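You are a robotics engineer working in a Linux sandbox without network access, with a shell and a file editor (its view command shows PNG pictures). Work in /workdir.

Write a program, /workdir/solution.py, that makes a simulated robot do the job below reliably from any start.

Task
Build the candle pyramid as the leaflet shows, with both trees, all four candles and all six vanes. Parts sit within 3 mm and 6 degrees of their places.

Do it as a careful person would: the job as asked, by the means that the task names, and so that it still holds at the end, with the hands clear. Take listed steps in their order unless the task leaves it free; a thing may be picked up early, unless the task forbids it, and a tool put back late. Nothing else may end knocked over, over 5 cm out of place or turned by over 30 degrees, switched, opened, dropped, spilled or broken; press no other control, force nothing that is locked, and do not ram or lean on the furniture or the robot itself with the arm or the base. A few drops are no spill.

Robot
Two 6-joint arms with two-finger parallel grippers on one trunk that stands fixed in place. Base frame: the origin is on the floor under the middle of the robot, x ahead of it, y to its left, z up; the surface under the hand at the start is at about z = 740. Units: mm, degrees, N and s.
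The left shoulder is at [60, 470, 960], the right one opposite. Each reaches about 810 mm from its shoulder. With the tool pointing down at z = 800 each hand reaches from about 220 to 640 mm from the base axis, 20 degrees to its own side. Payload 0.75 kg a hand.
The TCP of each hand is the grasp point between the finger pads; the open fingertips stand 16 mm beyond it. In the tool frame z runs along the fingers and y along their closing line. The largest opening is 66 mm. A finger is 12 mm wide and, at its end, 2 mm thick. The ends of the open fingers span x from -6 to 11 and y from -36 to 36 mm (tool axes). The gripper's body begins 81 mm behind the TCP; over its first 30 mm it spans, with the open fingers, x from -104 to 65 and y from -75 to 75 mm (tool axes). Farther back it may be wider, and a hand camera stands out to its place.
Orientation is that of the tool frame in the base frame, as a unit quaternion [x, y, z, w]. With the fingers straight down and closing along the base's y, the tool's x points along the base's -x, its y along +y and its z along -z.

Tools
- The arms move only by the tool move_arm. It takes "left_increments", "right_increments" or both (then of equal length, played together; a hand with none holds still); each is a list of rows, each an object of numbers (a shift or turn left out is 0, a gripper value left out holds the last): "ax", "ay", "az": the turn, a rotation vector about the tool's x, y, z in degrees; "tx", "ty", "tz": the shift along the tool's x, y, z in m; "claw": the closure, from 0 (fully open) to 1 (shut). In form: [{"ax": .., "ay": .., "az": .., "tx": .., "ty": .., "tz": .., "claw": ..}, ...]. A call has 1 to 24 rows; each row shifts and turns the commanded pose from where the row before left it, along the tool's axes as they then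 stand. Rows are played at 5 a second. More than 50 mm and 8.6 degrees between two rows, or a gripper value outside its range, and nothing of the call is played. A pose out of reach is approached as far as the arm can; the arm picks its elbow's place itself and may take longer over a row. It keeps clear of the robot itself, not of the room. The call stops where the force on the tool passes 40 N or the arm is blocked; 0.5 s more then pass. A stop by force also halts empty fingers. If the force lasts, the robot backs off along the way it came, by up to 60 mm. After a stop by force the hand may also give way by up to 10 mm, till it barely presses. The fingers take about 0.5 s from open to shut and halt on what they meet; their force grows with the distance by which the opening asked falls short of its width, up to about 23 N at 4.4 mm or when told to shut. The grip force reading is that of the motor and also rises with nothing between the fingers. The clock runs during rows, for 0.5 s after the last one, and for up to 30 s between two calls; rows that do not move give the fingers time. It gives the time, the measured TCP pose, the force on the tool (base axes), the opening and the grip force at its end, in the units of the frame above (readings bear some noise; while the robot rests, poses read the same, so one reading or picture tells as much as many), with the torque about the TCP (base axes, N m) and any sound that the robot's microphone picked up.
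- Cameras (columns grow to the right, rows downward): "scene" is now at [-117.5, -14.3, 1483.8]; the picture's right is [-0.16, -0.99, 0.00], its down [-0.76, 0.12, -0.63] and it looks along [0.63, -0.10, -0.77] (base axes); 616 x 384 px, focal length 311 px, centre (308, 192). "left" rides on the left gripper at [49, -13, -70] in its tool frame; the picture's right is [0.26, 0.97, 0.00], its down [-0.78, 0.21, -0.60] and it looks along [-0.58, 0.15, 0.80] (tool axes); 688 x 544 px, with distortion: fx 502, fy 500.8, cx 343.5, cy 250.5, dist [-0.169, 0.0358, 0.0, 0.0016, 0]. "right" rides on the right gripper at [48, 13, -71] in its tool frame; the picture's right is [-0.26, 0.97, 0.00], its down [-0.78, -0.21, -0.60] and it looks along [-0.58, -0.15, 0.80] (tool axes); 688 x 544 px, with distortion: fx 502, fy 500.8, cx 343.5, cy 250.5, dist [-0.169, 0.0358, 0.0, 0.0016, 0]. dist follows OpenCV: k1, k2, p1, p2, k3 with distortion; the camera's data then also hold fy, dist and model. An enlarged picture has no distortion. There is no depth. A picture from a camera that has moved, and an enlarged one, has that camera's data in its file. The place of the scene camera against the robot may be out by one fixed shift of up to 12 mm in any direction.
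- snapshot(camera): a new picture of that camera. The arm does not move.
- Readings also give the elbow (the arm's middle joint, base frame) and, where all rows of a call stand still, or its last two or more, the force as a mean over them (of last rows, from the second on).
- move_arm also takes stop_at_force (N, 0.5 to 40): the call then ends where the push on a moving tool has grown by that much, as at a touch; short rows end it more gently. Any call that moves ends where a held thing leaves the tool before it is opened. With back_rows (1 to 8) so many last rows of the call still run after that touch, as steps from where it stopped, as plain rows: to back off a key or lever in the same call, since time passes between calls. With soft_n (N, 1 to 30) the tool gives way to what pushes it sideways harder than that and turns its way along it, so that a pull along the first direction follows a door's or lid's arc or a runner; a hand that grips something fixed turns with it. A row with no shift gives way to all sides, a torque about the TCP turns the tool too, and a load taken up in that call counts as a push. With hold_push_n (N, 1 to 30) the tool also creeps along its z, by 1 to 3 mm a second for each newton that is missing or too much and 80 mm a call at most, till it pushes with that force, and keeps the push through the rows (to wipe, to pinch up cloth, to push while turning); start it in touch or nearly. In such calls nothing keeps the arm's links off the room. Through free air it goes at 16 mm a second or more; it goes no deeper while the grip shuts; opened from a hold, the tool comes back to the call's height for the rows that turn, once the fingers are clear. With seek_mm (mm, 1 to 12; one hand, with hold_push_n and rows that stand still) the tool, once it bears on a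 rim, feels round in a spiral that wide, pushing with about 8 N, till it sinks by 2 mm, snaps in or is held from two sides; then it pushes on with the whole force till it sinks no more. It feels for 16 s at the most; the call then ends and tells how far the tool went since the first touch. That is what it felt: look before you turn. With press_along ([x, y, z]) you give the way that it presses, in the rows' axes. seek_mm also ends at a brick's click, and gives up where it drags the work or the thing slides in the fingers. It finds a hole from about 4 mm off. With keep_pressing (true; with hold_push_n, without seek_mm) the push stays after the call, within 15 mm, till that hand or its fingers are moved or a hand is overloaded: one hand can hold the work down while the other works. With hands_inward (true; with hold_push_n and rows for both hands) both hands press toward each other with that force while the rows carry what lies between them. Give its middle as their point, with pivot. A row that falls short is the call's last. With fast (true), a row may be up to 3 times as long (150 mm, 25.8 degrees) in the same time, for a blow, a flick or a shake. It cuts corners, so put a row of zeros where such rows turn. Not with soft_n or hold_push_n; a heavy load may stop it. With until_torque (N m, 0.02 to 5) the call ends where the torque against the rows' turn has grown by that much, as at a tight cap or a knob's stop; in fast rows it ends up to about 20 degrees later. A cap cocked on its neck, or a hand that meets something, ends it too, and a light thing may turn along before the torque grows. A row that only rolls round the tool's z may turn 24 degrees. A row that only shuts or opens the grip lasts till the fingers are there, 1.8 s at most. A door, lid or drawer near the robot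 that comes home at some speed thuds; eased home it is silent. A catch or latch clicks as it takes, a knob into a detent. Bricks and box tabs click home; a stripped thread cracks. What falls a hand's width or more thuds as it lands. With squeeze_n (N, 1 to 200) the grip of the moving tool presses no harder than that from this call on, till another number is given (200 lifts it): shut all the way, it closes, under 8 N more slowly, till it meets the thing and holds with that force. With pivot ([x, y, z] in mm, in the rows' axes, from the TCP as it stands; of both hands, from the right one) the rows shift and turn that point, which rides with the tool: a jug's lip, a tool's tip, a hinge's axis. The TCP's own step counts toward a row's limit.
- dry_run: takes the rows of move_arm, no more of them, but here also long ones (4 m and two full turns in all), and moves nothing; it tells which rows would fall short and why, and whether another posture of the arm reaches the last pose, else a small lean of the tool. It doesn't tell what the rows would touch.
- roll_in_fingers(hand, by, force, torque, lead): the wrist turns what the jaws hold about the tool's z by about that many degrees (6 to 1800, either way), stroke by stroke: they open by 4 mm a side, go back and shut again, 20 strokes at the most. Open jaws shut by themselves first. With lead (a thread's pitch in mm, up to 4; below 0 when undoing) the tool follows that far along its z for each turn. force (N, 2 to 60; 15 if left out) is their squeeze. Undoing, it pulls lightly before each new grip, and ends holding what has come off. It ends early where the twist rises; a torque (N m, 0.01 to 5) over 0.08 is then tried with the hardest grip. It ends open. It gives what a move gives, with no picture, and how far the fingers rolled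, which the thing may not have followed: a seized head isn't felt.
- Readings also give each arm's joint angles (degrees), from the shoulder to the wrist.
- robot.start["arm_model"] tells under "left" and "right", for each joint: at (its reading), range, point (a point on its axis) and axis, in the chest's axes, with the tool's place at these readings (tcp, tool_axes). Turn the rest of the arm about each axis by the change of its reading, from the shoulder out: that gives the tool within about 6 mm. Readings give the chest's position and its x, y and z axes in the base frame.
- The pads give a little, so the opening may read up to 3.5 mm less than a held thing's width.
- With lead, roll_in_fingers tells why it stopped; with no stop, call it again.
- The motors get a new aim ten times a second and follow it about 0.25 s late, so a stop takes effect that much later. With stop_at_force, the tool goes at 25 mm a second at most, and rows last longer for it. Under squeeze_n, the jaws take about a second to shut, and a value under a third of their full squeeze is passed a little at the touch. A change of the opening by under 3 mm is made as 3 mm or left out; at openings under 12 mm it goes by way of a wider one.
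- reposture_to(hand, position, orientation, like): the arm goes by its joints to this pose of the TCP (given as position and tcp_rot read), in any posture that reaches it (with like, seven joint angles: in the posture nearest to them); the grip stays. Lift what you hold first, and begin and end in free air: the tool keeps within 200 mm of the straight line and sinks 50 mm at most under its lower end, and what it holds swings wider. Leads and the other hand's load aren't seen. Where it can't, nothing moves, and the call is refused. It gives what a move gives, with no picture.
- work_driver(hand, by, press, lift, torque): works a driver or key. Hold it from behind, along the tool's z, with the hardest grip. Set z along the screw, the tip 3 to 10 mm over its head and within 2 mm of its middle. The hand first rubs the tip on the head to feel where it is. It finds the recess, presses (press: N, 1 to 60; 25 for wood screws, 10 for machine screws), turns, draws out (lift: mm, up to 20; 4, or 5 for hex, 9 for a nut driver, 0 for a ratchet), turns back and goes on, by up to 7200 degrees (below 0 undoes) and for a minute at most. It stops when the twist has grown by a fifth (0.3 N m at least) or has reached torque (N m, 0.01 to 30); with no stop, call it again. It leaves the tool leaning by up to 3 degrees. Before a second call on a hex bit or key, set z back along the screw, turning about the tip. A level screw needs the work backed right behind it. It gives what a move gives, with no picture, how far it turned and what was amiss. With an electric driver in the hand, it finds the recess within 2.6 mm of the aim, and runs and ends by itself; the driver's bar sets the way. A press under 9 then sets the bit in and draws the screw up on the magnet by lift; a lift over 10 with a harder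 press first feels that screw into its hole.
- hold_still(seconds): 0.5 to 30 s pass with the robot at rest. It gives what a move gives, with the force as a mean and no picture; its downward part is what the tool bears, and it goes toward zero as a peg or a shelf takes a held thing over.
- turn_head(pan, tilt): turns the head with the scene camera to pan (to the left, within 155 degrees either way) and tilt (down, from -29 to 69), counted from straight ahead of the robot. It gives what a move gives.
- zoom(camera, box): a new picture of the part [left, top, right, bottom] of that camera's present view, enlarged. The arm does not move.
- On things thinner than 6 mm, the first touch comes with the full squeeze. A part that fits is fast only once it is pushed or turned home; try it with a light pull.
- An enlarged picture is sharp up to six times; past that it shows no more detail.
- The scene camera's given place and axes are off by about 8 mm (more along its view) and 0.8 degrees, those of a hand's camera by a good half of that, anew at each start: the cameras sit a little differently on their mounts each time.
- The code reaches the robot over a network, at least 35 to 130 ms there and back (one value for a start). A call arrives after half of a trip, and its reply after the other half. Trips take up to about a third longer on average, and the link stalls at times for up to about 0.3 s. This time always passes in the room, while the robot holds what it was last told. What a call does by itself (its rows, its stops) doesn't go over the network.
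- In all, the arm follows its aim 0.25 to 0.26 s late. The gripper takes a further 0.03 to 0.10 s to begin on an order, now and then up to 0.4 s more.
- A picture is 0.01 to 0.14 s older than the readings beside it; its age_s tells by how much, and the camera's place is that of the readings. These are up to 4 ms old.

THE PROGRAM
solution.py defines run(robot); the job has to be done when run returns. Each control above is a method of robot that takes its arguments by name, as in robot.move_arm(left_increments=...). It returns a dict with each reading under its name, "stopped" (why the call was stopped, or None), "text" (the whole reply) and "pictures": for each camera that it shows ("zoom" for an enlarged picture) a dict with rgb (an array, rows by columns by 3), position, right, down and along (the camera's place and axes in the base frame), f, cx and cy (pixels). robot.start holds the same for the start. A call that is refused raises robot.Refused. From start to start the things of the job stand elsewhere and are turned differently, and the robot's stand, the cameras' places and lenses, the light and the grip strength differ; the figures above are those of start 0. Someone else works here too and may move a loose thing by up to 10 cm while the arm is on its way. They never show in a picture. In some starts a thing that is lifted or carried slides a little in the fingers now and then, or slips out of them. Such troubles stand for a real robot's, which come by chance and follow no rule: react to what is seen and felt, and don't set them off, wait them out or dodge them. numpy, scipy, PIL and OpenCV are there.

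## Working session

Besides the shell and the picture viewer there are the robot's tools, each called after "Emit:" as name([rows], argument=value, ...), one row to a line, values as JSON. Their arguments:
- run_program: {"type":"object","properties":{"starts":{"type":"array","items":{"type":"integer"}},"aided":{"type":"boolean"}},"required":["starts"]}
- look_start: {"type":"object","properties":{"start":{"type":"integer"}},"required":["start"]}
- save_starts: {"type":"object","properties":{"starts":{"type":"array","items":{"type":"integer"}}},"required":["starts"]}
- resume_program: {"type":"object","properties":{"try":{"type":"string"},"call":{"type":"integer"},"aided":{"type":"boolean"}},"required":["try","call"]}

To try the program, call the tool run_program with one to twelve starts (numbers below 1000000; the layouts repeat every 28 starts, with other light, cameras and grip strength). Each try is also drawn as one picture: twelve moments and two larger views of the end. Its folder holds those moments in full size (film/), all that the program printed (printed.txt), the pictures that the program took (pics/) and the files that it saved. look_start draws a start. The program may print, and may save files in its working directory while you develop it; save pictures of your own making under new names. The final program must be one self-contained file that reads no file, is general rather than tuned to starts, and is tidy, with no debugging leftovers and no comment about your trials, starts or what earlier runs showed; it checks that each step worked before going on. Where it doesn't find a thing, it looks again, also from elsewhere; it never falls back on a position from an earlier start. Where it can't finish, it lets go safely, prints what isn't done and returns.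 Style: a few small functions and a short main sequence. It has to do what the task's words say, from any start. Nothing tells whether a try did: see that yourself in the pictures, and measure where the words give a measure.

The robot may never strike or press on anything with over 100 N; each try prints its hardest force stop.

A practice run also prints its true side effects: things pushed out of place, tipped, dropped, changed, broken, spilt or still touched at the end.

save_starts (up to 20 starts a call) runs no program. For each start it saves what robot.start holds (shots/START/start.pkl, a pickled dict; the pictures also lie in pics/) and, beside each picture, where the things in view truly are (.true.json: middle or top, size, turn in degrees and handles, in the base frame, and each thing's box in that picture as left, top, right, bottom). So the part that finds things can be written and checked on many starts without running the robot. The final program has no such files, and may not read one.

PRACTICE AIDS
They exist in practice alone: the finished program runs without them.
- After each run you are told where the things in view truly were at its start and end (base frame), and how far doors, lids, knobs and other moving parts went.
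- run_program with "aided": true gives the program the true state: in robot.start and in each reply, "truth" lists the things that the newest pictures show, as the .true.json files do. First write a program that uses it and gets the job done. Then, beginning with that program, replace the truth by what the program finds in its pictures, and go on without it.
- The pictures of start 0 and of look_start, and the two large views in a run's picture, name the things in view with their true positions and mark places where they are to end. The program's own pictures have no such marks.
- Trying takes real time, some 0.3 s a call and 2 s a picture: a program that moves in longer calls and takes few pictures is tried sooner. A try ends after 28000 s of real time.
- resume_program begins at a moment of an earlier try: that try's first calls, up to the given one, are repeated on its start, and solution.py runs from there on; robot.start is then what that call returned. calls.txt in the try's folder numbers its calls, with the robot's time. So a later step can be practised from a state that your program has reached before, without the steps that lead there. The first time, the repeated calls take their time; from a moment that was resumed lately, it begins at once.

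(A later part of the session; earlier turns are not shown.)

```bash
cd /workdir; cat src/h_world.py src/i_find.py
```

```text
# ---------------------------------------------------------------- the world as the cameras see it

TABLE_COLOUR = np.array([68.0, 104.0, 95.0])
FLAT = spread([8, 8, 0.6], [0.15, 0.15, 3])
FACING = turn("z", np.arange(-120, -59, 4))
LANDMARKS = "base", "rack", "tray", "candle", "post", "shaft"


def table_gain(rgb):
    """What a camera's colours must be multiplied by so that the table has its true colour, if it is in view."""
    pixels = rgb[::3, ::3].reshape(-1, 3).astype(float)
    light, red, blue = tones(pixels).T
    table = (light > 3.9) & (red < -0.2) & (red > -0.75) & (blue < 0.12) & (blue > -0.35)
    return TABLE_COLOUR / np.median(pixels[table], 0) if table.mean() > 0.06 else None


class World:
    """The robot and all that it knows of the things on the table."""

    def __init__(self, robot):
        self.robot, reply = robot, robot.turn_head(pan=0, tilt=50)
        self.arms = [Arm(robot, side, reply, self.shoot(side)) for side in SIDES]
        self.arms[0].other, self.arms[1].other = self.arms[::-1]
        self.view = self.shoot("scene")
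        self.head = Frame(camera_pose(self.view))
        self.gains = {name: [] for name in ("scene", *SIDES)}
        self.trunk, self.things, self.top = Body("trunk", SHAPES["trunk"], np.eye(4)), [], None
        for arm in self.arms:
            arm.follow([arm.joints - [0, 10, 0, 0, 0, 0], arm.rest])

    def shoot(self, camera):
        return self.robot.snapshot(camera=camera)["pictures"][camera]

    def add(self, name, pose, parent=None):
        self.things.append(Body(name, SHAPES[name], pose, parent))
        return self.things[-1]

    def forget(self, part):
        self.things = [thing for thing in self.things if not thing.rides_on(part)]

    def riders(self, body):
        return [thing for thing in self.things if thing.rides_on(body)]

    def all(self, *names):
        return [thing for thing in self.things if thing.name in names]

    def loose(self, *names):
        return [part for part in self.all(*names) if part.seat is None and all(part is not arm.load for arm in self.arms)]

    def holders(self):
        return [arm for arm in self.arms if arm.load is not None]

    def one(self, name):
        return self.all(name)[0]

    def fixed(self, *left_out):
        return [thing for thing in self.things if thing not in left_out] + [self.trunk]

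    def obstacles(self, arm):
        return self.fixed(arm.load) + arm.other.stance.bodies

    def develop(self, name, shot, camera, wide=True):
        gain = table_gain(shot["rgb"]) if wide and len(self.gains[name]) < 9 else None
        self.gains[name] += [] if gain is None else [gain]
        return Picture(shot, camera, np.median(self.gains[name] or [np.ones(3)], 0),
                       [body for arm in self.arms for body in (arm.stance.gripper if name == arm.side else arm.stance.bodies)])

    def hand_picture(self, arm):
        return self.develop(arm.side, self.shoot(arm.side), arm.stance.camera)

    def zoom(self, middle, f):
        """An enlarged shot of the scene camera round a direction, given as its slopes."""
        size = np.array(self.view["rgb"].shape[1::-1])
        half = size / 2 * max(self.view["f"] / f, 1 / 6)
        centre = np.clip(np.array([self.view["cx"], self.view["cy"]]) + self.view["f"] * np.array(middle), half, size - half)
        return self.robot.zoom(camera="scene", box=np.rint([*centre - half, *centre + half]).astype(int).tolist())["pictures"]["zoom"]

    def scene_picture(self, point, height):
        """A picture of the scene camera that shows so many mm round a point."""
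        seen = carry(inverse(self.head.pose), point)
        shot = self.zoom(seen[:2] / seen[2], len(self.view["rgb"]) * np.linalg.norm(seen) / height)
        return self.develop("scene", shot, Frame(inverse(camera_pose(self.view)) @ camera_pose(shot), self.head), False)

    def survey(self):
        """A sharp picture of the whole table, put together from enlarged ones."""
        def lens(f, cx, cy, **_):
            return np.array([[f, 0, cx - 0.5], [0, f, cy - 0.5], [0, 0, 1]])

        whole = dict(f=1100.0, cx=1090.0, cy=370.0, rgb=np.zeros((720, 2180, 3), np.uint8))
        tiles = [self.zoom((u, v), 1250) for u in (-0.7, -0.235, 0.235, 0.7) for v in (-0.16, 0.13)]
        for shot in [self.shoot("scene"), *tiles]:
            warp = lens(**shot) @ (inverse(camera_pose(shot)) @ camera_pose(self.view))[:3, :3] @ np.linalg.inv(lens(**whole))
            cv2.warpPerspective(shot["rgb"], warp, (2180, 720), whole["rgb"], cv2.INTER_LINEAR | cv2.WARP_INVERSE_MAP,
                                cv2.BORDER_TRANSPARENT)
        return self.develop("scene", whole, self.head)

    def travel(self, arm, joints, margin=25.0):
        path = route(arm, arm.joints, joints, burden(arm), self.obstacles(arm), margin)
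        arm.stance.drift = np.zeros(6)
        arm.follow(path, stride=42.0 if arm.load is None else 28.0)
        arm.check_load()

    def headroom(self, part):
        """How far a part has to be lifted to come clear of all else."""
        lifts = np.arange(LIFT, 130, 10)
        return lifts[gaps(self.fixed(part), shift(z=lifts), body_balls(part, part.pose), 8).argmax()]

    def back_off(self, arm):
        """Draws a hand that is close to something straight up or, if it is empty and that gives more room, back."""
        steps = np.linspace(0, 45 if arm.load is None else self.headroom(arm.load), 6)
        ways = np.stack([shift(z=steps) @ arm.pose, arm.pose @ shift(z=-steps)])
        rooms = gaps(self.obstacles(arm), ways, burden(arm)) - 100 * np.isnan(arm.joints_at(ways)).any(-1)
        if rooms[0, 0] < 12:
            arm.line(ways[np.argmax(rooms.sum(1) + [90 * (arm.load is not None), 0]), -1], stride=5.0, free=False)

    def park(self, arm):
        if np.abs(arm.rest - arm.joints).max() > 6:
            self.travel(arm, arm.rest)


def table_top(picture):
    """The outline of the table."""
    table = cv2.morphologyEx(np.uint8(picture.chances()[..., FLOOR] > 0.5), cv2.MORPH_OPEN, np.ones((7, 7)))
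    contour = max(cv2.findContours(table, cv2.RETR_EXTERNAL, cv2.CHAIN_APPROX_SIMPLE)[0], key=cv2.contourArea)
    return ConvexHull(picture.on_level(cv2.convexHull(contour)[:, 0], TABLE)[:, :2]).equations


def find_fixture(world, search, name, turns):
    """Finds one of the large things that stand flat on the table."""
    body = Body(name, SHAPES[name], np.eye(4))
    found = []
    for seed in search.seeds(body.solids[0].material, 45, 3):
        found += search.poses(body, turns, np.r_[seed[:2], TABLE], 150, 1)
    if not found:
        raise Trouble(f"the {name} is not in sight")
    return found


def set_down(world, picture, name, pose):
    body = world.add(name, pose)
    return agreement(fit([picture], [body], world.things, [Loose(body, FLAT)], (14, 8, 4, 2)))[0]


def find_fixtures(world, picture):
    """Finds the base, the leaflet and the two boards, with the parts that stand in the rack's holders."""
    world.top = table_top(picture)
    search = Search(picture, [], 3, world.top)
    for name, turns in (("base", turn("z", np.arange(0, 180, 4))), ("leaflet", FACING)):
        set_down(world, picture, name, best(find_fixture(world, search, name, turns))[1])
        search.explain(world.things[-1])
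    boards = [(score, pose, name) for name in ("rack", "tray") for score, pose in find_fixture(world, search, name, FACING)]
    pairs = [(a, b) for a in boards for b in boards
             if a[2] == "rack" and b[2] == "tray" and np.linalg.norm(a[1][:3, 3] - b[1][:3, 3]) > 240]
    if not pairs:
        raise Trouble("the boards are not in sight")
    for _, pose, name in max(pairs, key=lambda pair: pair[0][0] + pair[1][0]):
        set_down(world, picture, name, pose)
    rack, = world.all("rack")
    for name, holders in (("candle", CANDLE_HOLDERS), ("post", POST_HOLDERS), ("shaft", [SHAFT_HOLDER])):
        for at in holders:
            world.add(name, shift(*at, 8.0), rack).sure = True


def absorb_view(world, calibration):
    """Takes a picture with a hand whose place is still in doubt, and improves the arm's calibration with it."""
    arm, first, landmarks = calibration.arm, len(calibration.stances) < 3, world.all(*LANDMARKS)
    picture, stance = world.hand_picture(arm), arm.stance
    outlines = [Outline(picture, body, world.things) for body in landmarks if in_view(picture, body)]
    stance.camera.pose = nudged(stance.camera.pose, line_up(picture, outlines, *((75, 7) if first else (30, 2)))[0])
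    loose = Loose(stance.camera, spread(15, 3))
    share, count = agreement(fit([picture], landmarks, world.things, [loose], (12, 8, 4, 2)))
    if share > 0.45 and count > 60:
        calibration.add(stance, stance.camera.pose, np.r_[1.5, 1.5, 1.5, 0.25, 0.25, 0.25] + loose.doubt)
        return [picture]
    stance.update()
    return []


def look_around(world, calibration):
    """Looks at the base and the nearer board from many sides."""
    arm, (base,), pictures, used = calibration.arm, world.all("base"), [], [calibration.arm.joints]
    board = min(world.all("rack", "tray"), key=lambda body: np.linalg.norm(body.centre - arm.true.shoulder[:3, 3]))
    between = (base.centre + board.centre) / 2
    for point in [base.centre, between, base.centre, board.centre, between] * 3:
        choices = viewpoints(arm, point, 330, world.obstacles(arm), 70 if len(pictures) < 3 else 45)
        if len(choices) and len(pictures) < 9:
            novelty = np.linalg.norm((choices[:, None] - used) * [1, 1.5, 1.5, 1, 1, 0.5], axis=2).min(1)
            used.append(choices[np.argmax(novelty)])
            world.travel(arm, used[-1], 45)
            pictures += absorb_view(world, calibration)
    world.park(arm)
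    if len(pictures) < 4:
        raise Trouble(f"the {arm.side} camera does not see the base")
    return pictures


def reconcile(world, calibrations, pictures):
    """Fits both arms, the scene camera and the fixtures to all pictures, trusting the arms' model more and more."""
    drifts = []
    for calibration in calibrations:
        for stance, (camera, _) in calibration.stances.items():
            drifts.append(Drift(stance, None))
            drifts[-1].move(offset(camera @ inverse(stance.camera.local), stance.pose))
    unknowns = [*calibrations, *drifts, Loose(world.head, spread(12, 1)),
                *(Loose(body, FLAT) for body in world.all("base", "rack", "tray"))]
    for looseness, width in ((4, 18), (4, 10), (1.5, 6), (0.6, 4), (0.25, 3), (0.25, 2)):
        for drift in drifts:
            drift.covariance = spread(looseness, looseness / 5)
        outlines = fit(pictures, world.all(*LANDMARKS), world.things, unknowns, [width])
    return agreement(outlines)[0]


def calibrate(world, survey):
    """Learns where the hands and the cameras truly are."""
    calibrations = [Calibration(arm) for arm in world.arms]
    return reconcile(world, calibrations, [survey] + [p for each in calibrations for p in look_around(world, each)])


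# ---------------------------------------------------------------- finding loose parts

COUNTS = {name: len(seats) for name, (_, seats, _) in STEPS.items()}
# For each part: its telling material, the size of that patch, and the least area in mm2 that it must explain.
LOOKS = {"turntable": (WHITE, 25, 1500), "hub": (WOOD, 14, 700), "beam": (RED, 12, 900), "tree": (GREEN, 8, 200),
         "vane": (PALE, 12, 450), "candle": (RED, 7, 150), "post": (WOOD, 9, 400), "shaft": (PALE, 7, 300)}
# Turns of a part that change its silhouette only a little.
LOOKALIKES = {"turntable": turn("z", np.arange(12, 180, 12)), "hub": turn("z", np.arange(10, 60, 10)),
              "beam": shift(z=6) @ turn("x", [-40, -20, 20, 40]) @ shift(z=-6),
              "vane": shift(z=6.6) @ turn("x", [-30, 30, 180]) @ shift(z=-6.6)}


def attitudes(name):
    """Turns that cover the ways in which a part may stand or lie."""
    if name == "vane":
        return chain(turn("z", np.arange(0, 360, 12)), turn("y", [-22, 0, 22]), turn("x", np.arange(13, 360, 30)))
    if name == "beam":
        return chain(turn("z", np.arange(0, 180, 5)), turn("x", [0, 45, 90, 135]))
    return np.r_[turn("y", [0, 180]), chain(turn("z", np.arange(0, 360, 12)), turn("y", [15, 50, 90, 115]))]


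def guesses(search, body, seeds, count):
    """Likely poses of a body near some seeds, with the area that each explains."""
    axes = "xyz" if body.name in ("vane", "beam") else "xy"
    return [search.polish(body, pose, axes) for seed in seeds
            for _, pose in search.poses(body, attitudes(body.name), seed, 0.7 * body.radius, count)]


def find_parts(world, picture, name, count):
    """Adds up to so many parts of a kind to the world, where the picture shows something unexplained."""
    if not count:
        return []
    material, size, least = LOOKS[name]
    search, body = Search(picture, world.things + picture.grippers, 2, world.top), Body(name, SHAPES[name], np.eye(4))
    found, poses = [], []
    for _ in range(2):
        if len(found) < count:
            poses += [pose for _, pose in guesses(search, body, search.seeds(material, size, count - len(found) + 3), 2)]
        while poses and len(found) < count:
            area, pose = best(search.match(body, pose, 4) for pose in poses)
            if area < least:
                break
            found.append(world.add(name, pose))
            search.explain(found[-1])
            print(f"   found {name} area {area:.0f} at {found[-1].centre.round()} tilt {angle_between(pose[:3, 2], UP):.0f}")  #D
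    return found


def triangulate(searches, body, pose, reach):
    """The pose shifted to where the sight lines of its best matches in several pictures meet."""
    centre = carry(pose, body.middle)
    normal, push = 0.01 * np.eye(3), np.zeros(3)
    for search in searches:
        area, matched = search.match(body, pose, reach)
        if area > LOOKS[body.name][2] / 3:
            there = carry(matched, body.middle)
            sight = unit(there - search.picture.camera.position)
            across = np.eye(3) - np.outer(sight, sight)
            normal, push = normal + across, push + across @ (there - centre)
    return shift(*np.linalg.solve(normal, push)) @ pose


def merit(searches, body, outlines):
    """How well a body explains the pictures, by the area that it covers and the edges that it follows."""
    total = sum(search.match(body, body.pose, 0)[0] for search in searches) / 8
    for outline in outlines:
        share, hits = agreement([outline])
        total += outline.spacing * (hits - 0.5 * (hits / share - hits if hits else np.sum(~outline.hidden)))
    return total


def searches_for(world, part, pictures):
    others = [thing for thing in world.things if thing is not part]
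    return [Search(p, others + p.grippers, max(1, round(p.scale(part.centre) * 1.4))) for p in pictures if in_view(p, part)]


def try_pose(world, part, pose, searches, looseness):
    """Fits a part to the pictures from one pose on; gives the merit, the share of agreeing edges and the pose."""
    part.pose = pose
    outlines = fit([search.picture for search in searches], [part], world.things, [Loose(part, looseness)], (8, 5, 3, 2))
    return merit(searches, part, outlines), agreement(outlines)[0], part.pose


def identify(world, part, pictures):
    """Finds the pose of a part that lies about where it was thought to, whichever way up; gives how sure that is."""
    searches, poses = searches_for(world, part, pictures), [part.pose]
    for search in searches:
        eye = search.picture.camera.position
        ray = unit(part.centre - eye)[None]
        poses += [pose for _, pose in guesses(search, part, eye + ray * cast(search.grounds, eye, ray)[0], 4)]
    poses = [triangulate(searches, part, triangulate(searches, part, pose, 25), 8) for pose in poses]
    tried = [try_pose(world, part, pose, searches, spread(8, 12)) for pose in poses]
    tried += [try_pose(world, part, best(tried)[2] @ twist, searches, spread(8, 12)) for twist in LOOKALIKES.get(part.name, ())]
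    score, share, part.pose = best(tried)
    rival = max((other for other, _, pose in tried if apart(part, pose, part.pose) > 12), default=0)
    print(f"   identify {part.name} share {share:.2f} merit {score:.0f}/{rival:.0f} at {part.centre.round(1)} tilt {angle_between(part.pose[:3, 2], UP):.0f}")  #D
    return share * (0.8 if rival > 0.93 * score else 1)
```

```bash
cd /workdir; cat src/j_plan.py
```

```text
# ---------------------------------------------------------------- choosing grips

PASSING = 3.0
ROUND = turn("z", np.arange(0, 360, 15))
EITHER_WAY = turn("z", [0, 180])


def round_grips(height, leans, bearings=0, depths=0):
    """Grips across a round section, with the hand leaning from its axis."""
    return chain(turn("z", bearings), shift(z=height), turn("y", 180 - np.array(leans)), shift(z=depths), EITHER_WAY)


def flat_grips(places, tips, leans):
    """Grips on two faces, with the fingertips at some height along the z of each place."""
    leans = np.array(leans)
    heights = tips + 15.5 * np.cos(np.radians(leans)) + 2.5 * np.abs(np.sin(np.radians(leans)))
    return chain(places, shift(z=heights) @ turn("y", 180 - leans), EITHER_WAY @ shift(-3.5))


def grip_families(name):
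    """The turns that leave a part the same, and its grips as poses of the hand, width and drawback."""
    leans, steep = np.arange(0, 121, 15), np.arange(-60, 61, 15)
    if name == "turntable":
        rims = chain(turn("z", np.arange(0, 180, 30)), shift(52, 0, 3) @ turn("y", 90) @ turn("z", 90))
        return EITHER_WAY, [(round_grips(37, leans[:6], np.arange(0, 180, 15)), 22, 0),
                            (flat_grips(rims, -22, [-30, 0, 30]), 6, 1)]
    if name == "hub":
        rims = chain(turn("z", [0, 30]), shift(29, 0, 12.5) @ turn("y", 90) @ turn("z", 90))
        return ROUND[::4], [(round_grips(41.5, leans[:3], [0, 15, 30, 45]), 17.8, 0),
                            (round_grips(38.5, leans[3:6], [0, 15, 30, 45]), 17.8, 0),
                            (flat_grips(rims, -17, [-30, 0, 30]), 25, 1), (round_grips(6, [135, 160, 180], [0, 30]), 58, 2)]
    if name == "beam":
        return chain(EITHER_WAY, shift(z=6) @ turn("x", [0, 180]) @ shift(z=-6)), [
            (flat_grips(shift(x), tips, angles), 25.6, (x / 80) ** 3 + tips / 8) for tips in (0.5, 3, 5.5)
            for x, angles in ((0, steep), (25, steep), (50, steep), (72, steep[:5]), (84, [-38, -49, -60]))]
    if name == "vane":
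        blade = shift(z=6.6) @ turn("x", 28 + 90)
        return np.eye(4)[None], [
            *((flat_grips(shift(x, 0, 6.6) @ turn("x", [roll, roll + 180]), tips, angles), width, 0.6 + tips / 12)
              for roll, width in ((0, 11.8), (90, 13.2)) for tips in (-7, -3.5, -1)
              for x, angles in ((4, steep), (11, steep[:8]), (19, steep[:6]))),
            *((chain(blade @ shift(80), turn("y", np.arange(150, 391, 20)), shift(z=-depth), EITHER_WAY), 2.7, depth / 30)
              for depth in (2, 14))]
    sections = {"tree": [(18, 28, 0), (47, 18, 1.5), (6, 20, 1)],
                "candle": [(10, 13.8, 0.2), (24, 13.8, 0.2), (42, 13.8, 0), (56, 13.8, 0.1)],
                "post": [(10.5, 19.4, 0.3), (88, 19.4, 0)],
                "shaft": [(35, 12, 0.2), (65, 12, 0.1), (96, 12, 0), (114, 8, 0.4)]}
    return ROUND, [(round_grips(height, angles, 0, depth), width, drawback + (depth / 12) ** 2)
                   for height, width, drawback in sections[name]
                   for angles, depth in ((leans, 0), (leans[:5], -6), (leans[3:], -11.5))]


def askew(grips):
    """Ways to pinch the end of the beam at an angle, so that it swings about a corner into line with the pads.

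    Each is the number of a grip, the beam's swing, the width to open for and the drawback.
    """
    for k, grip in enumerate(grips):
        x, _, z = carry(grip, [3.5, 0, 15.5])
        for angle in (-36, -29, -22, -15, 15, 22, 29, 36) if x > 70 else ():
            side, slope = np.sign(angle), np.tan(np.radians(abs(angle)))
            span = 25.6 * np.hypot(1, slope) + (90 - x) * slope
            if span < WIDEST - 7 and z + (90 - x) * (-grip[2, 2] - 0.35) < 14 - 3 * slope:
                yield k, shift(90, -12.8 * side) @ turn("z", angle) @ shift(-90, side * span / 2), span, 0.5 + 3 * slope


def crowding(room, least):
    """The cost of coming so near to something."""
    return np.where(room > least, 2.5 * np.maximum(1 - (room - least) / 8, 0) ** 3, np.inf)


@functools.cache
class Grips:
    """All ways to hold a kind of part, as poses of the hand in the part's frame."""

    def __init__(self, name):
        self.symmetries, families = grip_families(name)
        poses = np.vstack([family[0] for family in families])
        widths, drawbacks = (np.concatenate([np.full(len(f[0]), f[k], float) for f in families]) for k in (1, 2))
        part, back = [Body(name, SHAPES[name], np.eye(4))], shift(z=-np.arange(0, 50, 8.0))[:, None]
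        fits = gaps(part, poses, hand_balls(widths), 2, -np.inf) > -0.4
        fits &= gaps(part, poses @ back, hand_balls(widths + 8), 3, -np.inf).min(0) > 1.5
        slant = angle_between(carry(poses, [(49, 0, -70)])[:, 0] - part[0].middle, UP)
        drawbacks += 1.5 * np.maximum(1 - slant / 36, 0) * (name in ("tree", "candle", "post", "shaft"))
        self.poses, self.widths, self.drawbacks = poses[fits], widths[fits], drawbacks[fits]
        self.turned = self.symmetries[:, None] @ self.poses
        ways_in = [(k, np.eye(4), width, 0.0) for k, width in enumerate(self.widths)]
        self.ways_in = [np.array(column) for column in zip(*ways_in, *(askew(self.poses) if name == "beam" else ()))]

    def passing_from(self, grip, width):
        """For each turn and grip, the cost of taking the part so from a hand that holds it."""
        takers = inverse(grip) @ self.turned
        cost = np.where(takers[..., 2, 2] < 0.5, PASSING + 2 * np.maximum(takers[..., 2, 2], 0) + self.drawbacks, np.inf)
        cost[np.linalg.norm(takers[..., :3, 3], axis=-1) < 18] = np.inf
        ok = np.isfinite(cost)
        balls = hand_balls(np.broadcast_to(self.widths + 12, ok.shape)[ok])
        room = gaps(gripper_bodies(width + 10), takers[ok], balls, 30, -np.inf)
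        cost[ok] += crowding(room / 2.5, 1.5)
        return cost

    def passing(self):
        return np.array([self.passing_from(grip, width).min(0) for grip, width in zip(self.poses, self.widths)])


def distrust(part, grips):
    """The cost of grips for being like those that have failed on a part."""
    return sum(2.0 * np.all(np.abs(grips - failed) < (0.45, 0.45, 0.45, 9), (-1, -2)) for failed in part.failed_grips)


def glare(arm, hands):
    """The cost of a hand's camera looking up into the light."""
    return np.maximum(hands[..., 2, :3] @ arm.mount[:3, 2] + 0.5, 0)


def station(arm, hands, widths, rise, obstacles, extra=0.0):
    """The cost of gripping or letting go at each pose of the hand, and the best opening for it.

    Of the poses that differ only in their first index, the dearer ones are not checked and are given up.
    """
    stops = np.stack([hands, hands @ shift(z=-18), hands @ shift(z=-STANDOFF), shift(z=rise / 2) @ hands, shift(z=rise) @ hands])
    joints = arm.true.joints_for(stops)
    least, widths = 2 * awkwardness(joints).max(0) + 3 * glare(arm, hands) + extra, np.broadcast_to(widths, hands.shape[:-2])
    costs, openings, ranks = np.full(least.shape, np.inf), np.zeros(least.shape), least.argsort(0).argsort(0)
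    for batch in range(14):
        for margin, drawback in ((16, 0), (8, 0.7)):
            due = (ranks >= 2 ** batch - 1) & (ranks < 2 ** (batch + 1) - 1) & (least + drawback < costs.min(0) - 0.05)
            if due.any():
                opening = np.minimum(widths[due] + margin, WIDEST)
                room = gaps(obstacles, hands[due], hand_balls(widths[due]), 9)
                for stop in joints:
                    room = np.minimum(room, room_at(arm, stop[due], hand_balls(opening), obstacles, 9))
                cost = least[due] + drawback + crowding(room, 0.8)
                openings[due], costs[due] = np.where(cost < costs[due], opening, openings[due]), np.minimum(cost, costs[due])
    return costs, openings


def placing(world, arm, part, seats, grips, widths):
    """For each seat and turn of the part, and each grip, the cost of setting it in and the opening to let go with."""
    hands = chain([seat.pose for seat in seats], Grips(part.name).symmetries)[:, None] @ grips
    eyes, feet = (inverse(hands) @ world.head.pose)[..., :3, 3], inverse(grips)[..., :3, 3]
    hidden = screened(gripper_bodies(WIDEST)[:1], feet, eyes)
    leverage = (np.linalg.norm(grips[..., :2, 3], axis=-1) / 36) ** 3
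    return station(arm, hands, widths, STEPS[part.name][2] + HOVER, world.fixed(part), 0.6 * hidden + leverage)


def onward_costs(world, part, seats):
    """For each arm and grip, the cost of getting the part into a seat: directly, then with ever more passes."""
    grips = Grips(part.name)
    costs = {arm: placing(world, arm, part, seats, grips.poses, grips.widths)[0].min(0) for arm in world.arms}
    while True:
        yield costs
        costs = {arm: np.minimum(costs[arm], (grips.passing + costs[arm.other]).min(1)) for arm in world.arms}


def pick_plan(world, parts, seats):
    """The cheapest way to pick up one of some parts: its cost, the part, the arm, the hand's pose on the part before
    and after it shuts, the grip's width and the opening.
    """
    grips, plans = Grips(parts[0].name), []
    numbers, swings, spans, drawbacks = grips.ways_in
    hands = chain(grips.symmetries, swings @ grips.poses[numbers])
    for passes, onward in zip(range(3), onward_costs(world, parts[0], seats)):
        for part, arm in itertools.product(parts, world.arms):
            extra = np.resize(drawbacks + (grips.drawbacks + onward[arm])[numbers], len(hands)) + distrust(part, hands)
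            cost, openings = station(arm, part.pose @ hands, np.resize(spans, len(hands)), world.headroom(part),
                                     world.fixed(part), extra)
            k = cost.argmin()
            at = k // len(numbers), numbers[k % len(numbers)]
            plans.append((cost[k], part, arm, hands[k], grips.turned[at], grips.widths[at[1]], openings[k]))
        if cheapest(plans)[0] < PASSING * (passes + 1):
            break
    return cheapest(plans)


def place_plan(world, arm, seats):
    """The cheapest way to set the held part in: its cost, the seat, the part's turn in it and the opening."""
    cost, openings = placing(world, arm, arm.load, seats, inverse(arm.load.local), arm.opening + 1.5)
    k, turns = cost.argmin(), Grips(arm.load.name).symmetries
    return cost[k, 0], seats[k // len(turns)], turns[k % len(turns)], openings[k, 0]


def meetings(world, giver):
    """Poses of a hand for passing its part on, well over the table and the things on it, with the cost of each."""
    places = shift(*np.meshgrid([300, 360, 420, 480], [-240, -160, -80, 0, 80, 160, 240], TABLE + np.array([130, 200, 270])))
    hands = places.reshape(-1, 1, 4, 4) @ np.eye(4)[None].repeat(500, 0)
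    hands[..., :3, :3] = Rotation.random(hands[..., 0, 0].size, 0).as_matrix().reshape(hands[..., :3, :3].shape)
    joints = giver.true.joints_for(np.stack([hands, hands @ shift(z=-STANDOFF)]))
    cost = awkwardness(joints).max(0) + np.abs(joints[0] - giver.joints).mean(-1) / 150 + glare(giver, hands)
    hands, joints, cost = hands[cost < 1.2], joints[:, cost < 1.2], cost[cost < 1.2]
    under = carry(hands, giver.load.local[:3, 3])[:, 0]
    cost += (under[:, 2] - TABLE) / 400 + np.maximum(1 - inset(world.top, under) / 120, 0)
    cost += np.maximum(1 - np.linalg.norm((under - world.one("base").position)[:, :2], axis=1) / 200, 0)
    return hands, joints, cost


def clear_meeting(world, giver, mine, theirs, opening):
    """Whether both arms have room at these joint angles."""
    bodies = Stance(giver, mine[0] - giver.errors, giver.opening).bodies
    return (room_at(giver, mine, burden(giver, 16), world.fixed(giver.load), 35).min() >= 35
            and room_at(giver.other, theirs, hand_balls(opening), world.fixed(giver.load), 35).min() >= 35
            and room_at(giver.other, theirs, hand_balls(opening), bodies[3:], 35).min() >= 35)


def pass_plan(world, giver, onward, limit):
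    """The cheapest way under a limit to pass the held part on: its cost, the giver's joints, the new grip, its width."""
    part, taker, grips, plans = giver.load, giver.other, Grips(giver.load.name), []
    costs = grips.passing_from(inverse(part.local), giver.opening + 1.5) + onward[taker] + distrust(part, grips.turned)
    choices = [np.unravel_index(k, costs.shape) for k in np.argsort(costs, None)[:25] if costs.flat[k] < limit]
    hands, mine, efforts = meetings(world, giver) if choices else [None] * 3
    for at in choices:
        grip, width = grips.turned[at], grips.widths[at[1]]
        theirs = taker.true.joints_for(hands @ part.local @ grip @ shift(z=[0, -STANDOFF])[:, None])
        cost = costs[at] + (efforts + awkwardness(theirs).max(0) + glare(taker, hands @ part.local @ grip)) / 2
        for k in np.argsort(cost)[:40]:
            if cost[k] < min(limit, cheapest(plans)[0]) and clear_meeting(world, giver, mine[:, k], theirs[:, k], width + 14):
                plans.append((cost[k], mine[0, k], grip, width))
    return cheapest(plans)


def hook_plan(world, part):
    """The cheapest way to draw a part nearer with shut fingertips set behind it: its cost, the arm, its pose, the pull."""
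    arm = min(world.arms, key=lambda arm: np.linalg.norm(part.centre - arm.true.shoulder[:3, 3]))
    outward = shift(*part.centre[:2], TABLE) @ turn("z", heading(part.centre - arm.true.shoulder[:3, 3]))
    span, plans = np.arange(-part.radius - 30, part.radius + 35, 5), []
    tips = chain(outward, shift(*np.meshgrid(span, span, np.arange(3, 28, 3))))
    tips = tips[gaps([part], tips, np.zeros((1, 4))) > 2.5]
    for aside in (-7, 7):
        tips = tips[gaps([part], tips, np.array([(-x, aside, 5, 0) for x in range(10, 36, 5)])) < 0]
    leans = chain(turn("z", np.arange(-40, 41, 20)), turn("y", 180 - np.array([15, 28, 40, 50])), EITHER_WAY @ shift(*-FINGERTIP))
    for length in (25, 40, 55):
        free = tips[gaps(world.fixed(part), tips, np.array([(-x, 0, 0, 0) for x in range(0, length + 36, 5)])) > 1.5]
        hands, pull = chain(free, leans), -length * outward[:3, 0]
        hands = hands[np.abs(gaps([part], hands, hand_balls(0)[HAND_BALLS[:, 2] > -15], 5, -np.inf) - 2) < 1.5]
        joints = arm.true.joints_for(shift(*np.array([LIFT * UP, 0 * UP, pull / 2, pull, pull + LIFT * UP]).T)[:, None] @ hands)
        cost = awkwardness(joints).max(0) + carry(hands, FINGERTIP)[:, 0] @ (outward[:3, 0] + 4 * UP) / 30 - length / 15
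        some = np.argsort(cost)[:min(1500, np.isfinite(cost).sum())]
        cost = cost[some] + crowding(room_at(arm, joints[:, some], hand_balls(0), world.fixed(part)).min(0), 0.8)
        plans += [(cost.min(), arm, hands[some[cost.argmin()]], pull)] if len(some) else []
    return cheapest(plans)


def press_plan(world, vane):
    """The cheapest way to set shut fingertips on a vane, over its tenon: its cost, the arm and its pose."""
    spot = shift(*carry(vane.pose, [2, 0, 13.2]))
    hands = chain(spot, ROUND, turn("y", [180, 168, 156, 144]), ROUND[::3] @ shift(*-FINGERTIP))
    leaning = (angle_between(hands[:, :3, 2], -UP) / 30) ** 2
    costs = {arm: station(arm, hands, 0.0, LIFT + 15, world.fixed(vane), leaning)[0] for arm in world.arms}
    return cheapest((cost.min(), arm, hands[cost.argmin()]) for arm, cost in costs.items())


def aside_plan(world, arm):
    """The cheapest way to lay the held part on a free piece of the table: its cost, the hand's pose, the opening."""
    part, spots = arm.load, chain(shift(*np.meshgrid(range(260, 661, 40), range(-640, 641, 40), TABLE + 20)))
    spots = spots[(inset(world.top, spots[:, :3, 3]) > part.radius + 25)]
    room = gaps(world.fixed(part), spots, np.zeros((1, 4)), part.radius + 40, -np.inf)
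    spots = spots[np.argsort(np.abs(np.linalg.norm((spots - arm.true.shoulder)[:, :2, 3], axis=1) - 430) / 4 - room)[:6]]
    turns = chain(ROUND[::2], turn("y", [0, 90, 180, 270]), turn("z", np.arange(0, 360, 30)), shift(*-part.middle))
    heights = 3 - carry(turns, part.corners)[..., 2].min(1)
    hands = chain(spots, shift(z=heights - 20) @ turns, inverse(part.local))
    toppling = np.resize(heights / 15 * (turns[:, 2, 2] < 0.9), len(hands))
    cost, openings = station(arm, hands, arm.opening + 1.5, LIFT, world.fixed(part), toppling)
    return cost.min(), hands[cost.argmin()], openings[cost.argmin()]
```

```bash
cd /workdir; cat src/k_look.py
```

```text
# ---------------------------------------------------------------- looking closely

IN_FINGERS = spread([2.5, 0.5, 2.5], [1.2, 6, 1.2])
SLIPS = chain(shift(np.arange(-10, 11, 5)), shift(z=np.arange(-5, 21, 5)), turn("y", np.arange(-96, 97, 8)))
ON_CARRIER = spread([1, 1, 0.2], [0.4, 0.4, 4])
IN_SEAT = spread([1.5, 1.5, 3], [2, 2, 4])


def zoom_on(world, part):
    return world.scene_picture(part.centre, 3.2 * part.radius + 60)


def turn_to(world, point, distance, eyes=(), left_out=None, ahead=()):
    """Turns a free hand's camera to a point, from another side than some eyes; gives that arm, if any."""
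    sides, options = np.array([world.head.position, *eyes]) - point, []
    busy = [body for arm in world.holders() for body in arm.stance.bodies] + list(ahead)
    for arm in (arm for arm in world.arms if arm.load is None):
        joints = viewpoints(arm, point, distance, world.fixed() + busy, 45 if busy else 30)
        places = (arm.true.tool(joints) @ arm.mount)[:, :3, 3]
        cost = awkwardness(joints) + np.abs(joints - arm.joints).mean(1) / 60 + np.linalg.norm(point - arm.true.shoulder[:3, 3]) / 150
        cost += 3 * screened(world.fixed(left_out) + busy, point, places)
        cost -= angle_between((places - point)[:, None], sides).min(1, initial=55) / 20
        options += [(cost.min(), arm, joints[cost.argmin()])] if len(cost) else []
    if not options:
        return None
    _, arm, joints = cheapest(options)
    if not busy:
        world.park(arm.other)
    world.travel(arm, joints)
    arm.open_to(WIDEST)
    return arm


def look_at(world, point, distance, earlier=(), left_out=None):
    """A picture of a point by a free hand, from a side that the earlier pictures did not see; a list of one or none."""
    arm = turn_to(world, point, distance, [picture.camera.position for picture in earlier], left_out)
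    return [world.hand_picture(arm)] if arm else []


def watch(world, arm, point, poses=()):
    """Brings the free hand's camera to bear on a point near the held part, clear of the holding hand's next poses."""
    ahead = [body for pose in poses for body in gripper_bodies(WIDEST, Frame(pose))]
    for distance in (220, 300):
        if turn_to(world, point, distance, [arm.stance.camera.position], arm.load, ahead):
            break


def locate(world, part):
    """Looks at a loose part from several sides till its pose is sure, and forgets it if it isn't there."""
    part.views = [zoom_on(world, part)]
    for _ in range(3):
        part.views += look_at(world, part.centre, 240, part.views, part)
        share = identify(world, part, part.views)
        show(world, "locate_" + part.name, part.views, part)  #D
        part.sure = share > 0.72
        if part.sure or share < 0.25:
            break
    if share < 0.45:
        world.forget(part)


def make_sure(world, name):
    """Looks closely at the loose parts of a kind whose pose is in doubt; gives those that are left."""
    for part in world.loose(name):
        if not part.sure:
            locate(world, part)
    return world.loose(name)


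def share_shown(world, pictures, bodies):
    """How much of some bodies' outlines the pictures show right where they are thought to be, and that many points."""
    outlines = [Outline(picture, body, world.things) for picture in pictures for body in bodies if in_view(picture, body)]
    for outline in outlines:
        outline.measure(3)
    return agreement(outlines)


def follow_fixture(world, picture, body):
    """Finds the base or a board again if it was moved, with all that it carries."""
    riders = world.riders(body)
    if share_shown(world, [picture], riders)[0] < 0.4:
        search = Search(picture, world.fixed(*riders)[:-1], 3, world.top)
        tried = [(share_shown(world, [picture], riders)[1] * 1.3, body.pose)]
        for _, body.pose in search.poses(body, body.pose @ turn("z", np.arange(-40, 41, 4)), body.position, 150, 3):
            tried.append((agreement(fit([picture], riders, world.things, [Loose(body, FLAT)], (14, 8, 4, 2)))[1], body.pose))
        print(f"   fixture {body.name} {[round(t[0]) for t in tried]} moved {offset(best(tried)[1], tried[0][1]).round(1)}")  #D
        body.pose = best(tried)[1]


def take_stock(world):
    """Looks the table over: follows the fixtures, forgets parts that are gone and finds those that are missing."""
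    for arm in world.arms:
        world.park(arm)
    picture = world.survey()
    for body in world.all("base", "rack", "tray"):
        follow_fixture(world, picture, body)
    for hub in (hub for hub in world.all("hub") if len(world.riders(hub)) > 1):
        follow_spin(world, hub, [zoom_on(world, world.one("base"))])
    for part in world.loose(*STEPS):
        area = Search(picture, world.fixed(part)[:-1], 2).match(part, part.pose, 2)[0]
        share = share_shown(world, [picture], [part])[0]
        print(f"   stock {part.name} area {area:.0f} share {share:.2f} at {part.centre.round()}") if share < 0.4 and part.sure else 0  #D
        part.sure &= share > 0.2
        if area < LOOKS[part.name][2] / 2 and share < 0.4:
            world.forget(part)
            print(f"   gone {part.name} {area:.0f} {share:.2f} at {part.centre.round()}")  #D
    for name in LOOKS:
        find_parts(world, picture, name, COUNTS[name] - len(world.all(name)))
    show(world, "stock", [picture])  #D


def hunt(world, name):
    """Searches the table with the hands' cameras for a part that the scene camera does not find."""
    spots = [np.array([x, y, TABLE]) for x in (320, 480, 640) for y in (-600, -400, -200, 0, 200, 400, 600)]
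    for spot in sorted(spots, key=lambda spot: np.linalg.norm(spot - world.one("base").position)):
        for picture in look_at(world, spot, 330) if inset(world.top, spot) > 0 else ():
            if find_parts(world, picture, name, 1) and make_sure(world, name):
                return
    raise Trouble(f"no {name} is in sight")


def in_fingers(arm, looseness):
    """The covariance of the held part's pose: it may slide and swivel between the pads."""
    spin = lever(arm.load.position - arm.stance.position) @ block_diag(*[arm.pose[:3, :3]] * 2)
    return looseness ** 2 * spin @ IN_FINGERS @ spin.T


def check_grip(world, arm, pictures, looseness=1.0):
    """Measures how the part sits in the fingers, searching more widely if it has slid."""
    part, before = arm.load, arm.load.local
    arm.check_load()
    share = agreement(fit(pictures, [part], world.things, [Loose(part, in_fingers(arm, looseness))], (16, 9, 5, 3)))[0]
    if share < 0.65:
        searches = searches_for(world, part, pictures)
        slid = sorted(arm.pose @ SLIPS @ before, key=lambda pose: -sum(search.match(part, pose, 0)[0] for search in searches))
        poses = [part.pose, arm.pose @ before, *slid[:5]]
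        _, share, part.pose = best([try_pose(world, part, pose, searches, in_fingers(arm, 1)) for pose in poses])
    print(f"   in hand share {share:.2f} moved {offset(part.local @ inverse(before), np.eye(4)).round(1)} opening {arm.opening}")  #D
    show(world, "grip_" + part.name, pictures, part)  #D
    if share < 0.4:
        part.local = before
        raise Trouble(f"the {part.name} is not in the hand as it should be")


def follow_spin(world, carrier, pictures, left_out=None):
    """Finds how far the turntable or the hub has spun, with the parts that it carries."""
    riders, home, tried = [body for body in world.riders(carrier) if body is not left_out], carrier.pose, []
    for angles in (range(-24, 25, 8), [*range(-176, -24, 8), *range(32, 180, 8)]) if carrier.name in SPINNING else ():
        for angle in angles:
            carrier.pose = home @ turn("z", angle)
            share, hits = agreement(fit(pictures, riders, world.things, [Loose(carrier, ON_CARRIER)], (12, 5)))
            tried.append((hits - 2 * np.sqrt(abs(angle)), share, carrier.pose))
        _, share, carrier.pose = best(tried)
        print(f"   spin {carrier.name} share {share:.2f} by {offset(carrier.pose, home)[5]:.0f}") if share < 0.6 or abs(offset(carrier.pose, home)[5]) > 8 else 0  #D
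        if share > 0.6:
            break


def close_views(world, arm, point):
    """Pictures of a point by a hand, the scene camera and the other hand if near, and the unknowns for their errors."""
    pictures = [world.hand_picture(arm), world.scene_picture(point, 230)]
    errors = [Drift(arm.stance, spread(0.8, 0.12)), Loose(pictures[1].camera, spread(0.01, 0.08))]
    x, y, z = carry(inverse(arm.other.stance.camera.pose), point)
    if 2.5 * np.hypot(x, y) < z < 380:
        return pictures + [world.hand_picture(arm.other)], errors + [Drift(arm.other.stance, spread(0.8, 0.12))]
    return pictures, errors


def aim(world, arm, seat):
    """Measures the held part against the thing that carries its seat."""
    part, carrier = arm.load, seat.parent
    before, was = arm.load.local, seat.pose  #D
    pictures, errors = close_views(world, arm, (part.centre + seat.position) / 2)
    looseness = 0.35 if len(pictures) < 3 else 1.0
    check_grip(world, arm, pictures, looseness)
    follow_spin(world, carrier, pictures)
    unknowns = [Loose(part, in_fingers(arm, looseness)), Loose(carrier, ON_CARRIER), *errors]
    pyramid = world.riders(world.one("base"))
    outlines = fit(pictures, [part] + pyramid, world.things, unknowns, (12, 6, 3))
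    share = agreement([outline for outline in outlines if outline.body is not part])[0]
    if min(share, agreement(outlines, carrier)[0]) < 0.33:
        raise Trouble("the pyramid is not where it was")
    outlines = fit(pictures, [part, carrier] + world.all(*GUIDES.get(part.name, ())), world.things, unknowns, (3, 2))
    show(world, "aim_" + part.name, pictures, part)  #D
    print(f"   aim all {share:.2f} share {agreement(outlines, part)[0]:.2f} carrier {agreement(outlines, carrier)[0]:.2f} in hand {offset(part.local @ inverse(before), np.eye(4)).round(1)} seat {offset(seat.pose, was).round(1)} drift {arm.stance.drift.round(1)}")  #D


def misfit(part, seat):
    """How far a part is off a seat, turned the best way round, as a share of what is allowed."""
    offs = np.array([offset(pose, seat.pose) for pose in part.pose @ Grips(part.name).symmetries])
    twists = np.abs(offs[:, 5]) / 9 * (part.name in ("beam", "vane"))
    return np.max([np.linalg.norm(offs[:, :3], axis=1) / 2.6, np.linalg.norm(offs[:, 3:5], axis=1) / 5.5, twists], 0).min()


def rise(part, seat):
    return carry(inverse(seat.pose), part.position)[2]


def has_entered(part, seat):
    """Whether a part has gone into the mouth of a seat."""
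    relative = inverse(seat.pose) @ part.pose
    highest = np.max(carry(relative, part.corners)[:, 2] - part.corners[:, 2])
    return np.hypot(*relative[:2, 3]) < 2.8 and -3 < highest < STEPS[part.name][2] - 3 and relative[2, 2] > 0.975


def in_slot(part, seat):
    """Whether a part is a vane in its slot, from which it would lift the hub if it were drawn out."""
    return part.name == "vane" and has_entered(part, seat)


def sticks(part, seat):
    return in_slot(part, seat) and rise(part, seat) > 2


def sits(part, seat):
    """Whether a part is in a seat; it is noted as seated or as loose accordingly."""
    part.seat = seat if in_slot(part, seat) or misfit(part, seat) < 1 else None
    part.ride_on(part.seat and seat.parent)
    return part.seat is seat


def measure_seated(world, arm, part, seat):
    """Measures a part that is in its seat or nearly so; gives the share of its outline that was seen."""
    pictures, errors = close_views(world, arm, part.centre)
    follow_spin(world, seat.parent, pictures, part)
    follow_spin(world, part, pictures)
    unknowns = [Loose(part, IN_SEAT), Loose(seat.parent, ON_CARRIER), *errors]
    share = agreement(fit(pictures, world.riders(world.one("base")), world.things, unknowns, (14, 7, 3, 2)), part)[0]
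    show(world, "seated_" + part.name, pictures, part)  #D
    print(f"   after release share {share:.2f} off seat {offset(part.pose, seat.pose).round(1)}")  #D
    return share


def inspect(world):
    """Looks at the pyramid from several sides; gives the parts that are not clearly seen in their seats."""
    base, pictures, doubtful = world.one("base"), [], []
    for _ in range(3):
        pictures += look_at(world, base.position + 90 * UP, 330, pictures)
    errors = [Drift(picture.camera.parent, spread(0.8, 0.12)) for picture in pictures]
    pictures.append(world.scene_picture(base.position + 90 * UP, 380))
    for name in SPINNING:
        follow_spin(world, world.one(name), pictures)
    fit(pictures, world.riders(base), world.things, [*errors, Loose(pictures[-1].camera, spread(0.01, 0.08))], (8, 4, 2))
    for part in world.all(*STEPS):
        share, hits = agreement(fit(pictures, [part], world.things, [Loose(part, IN_SEAT)], (6, 3, 2)))
        print(f"   inspect {part.name} share {share:.2f} hits {hits} off {offset(part.pose, part.seat.pose).round(1)}")  #D
        if share < 0.3 or misfit(part, part.seat) > 1 or sticks(part, part.seat):
            doubtful.append(part)
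    show(world, "inspect", pictures)  #D
    return doubtful
```

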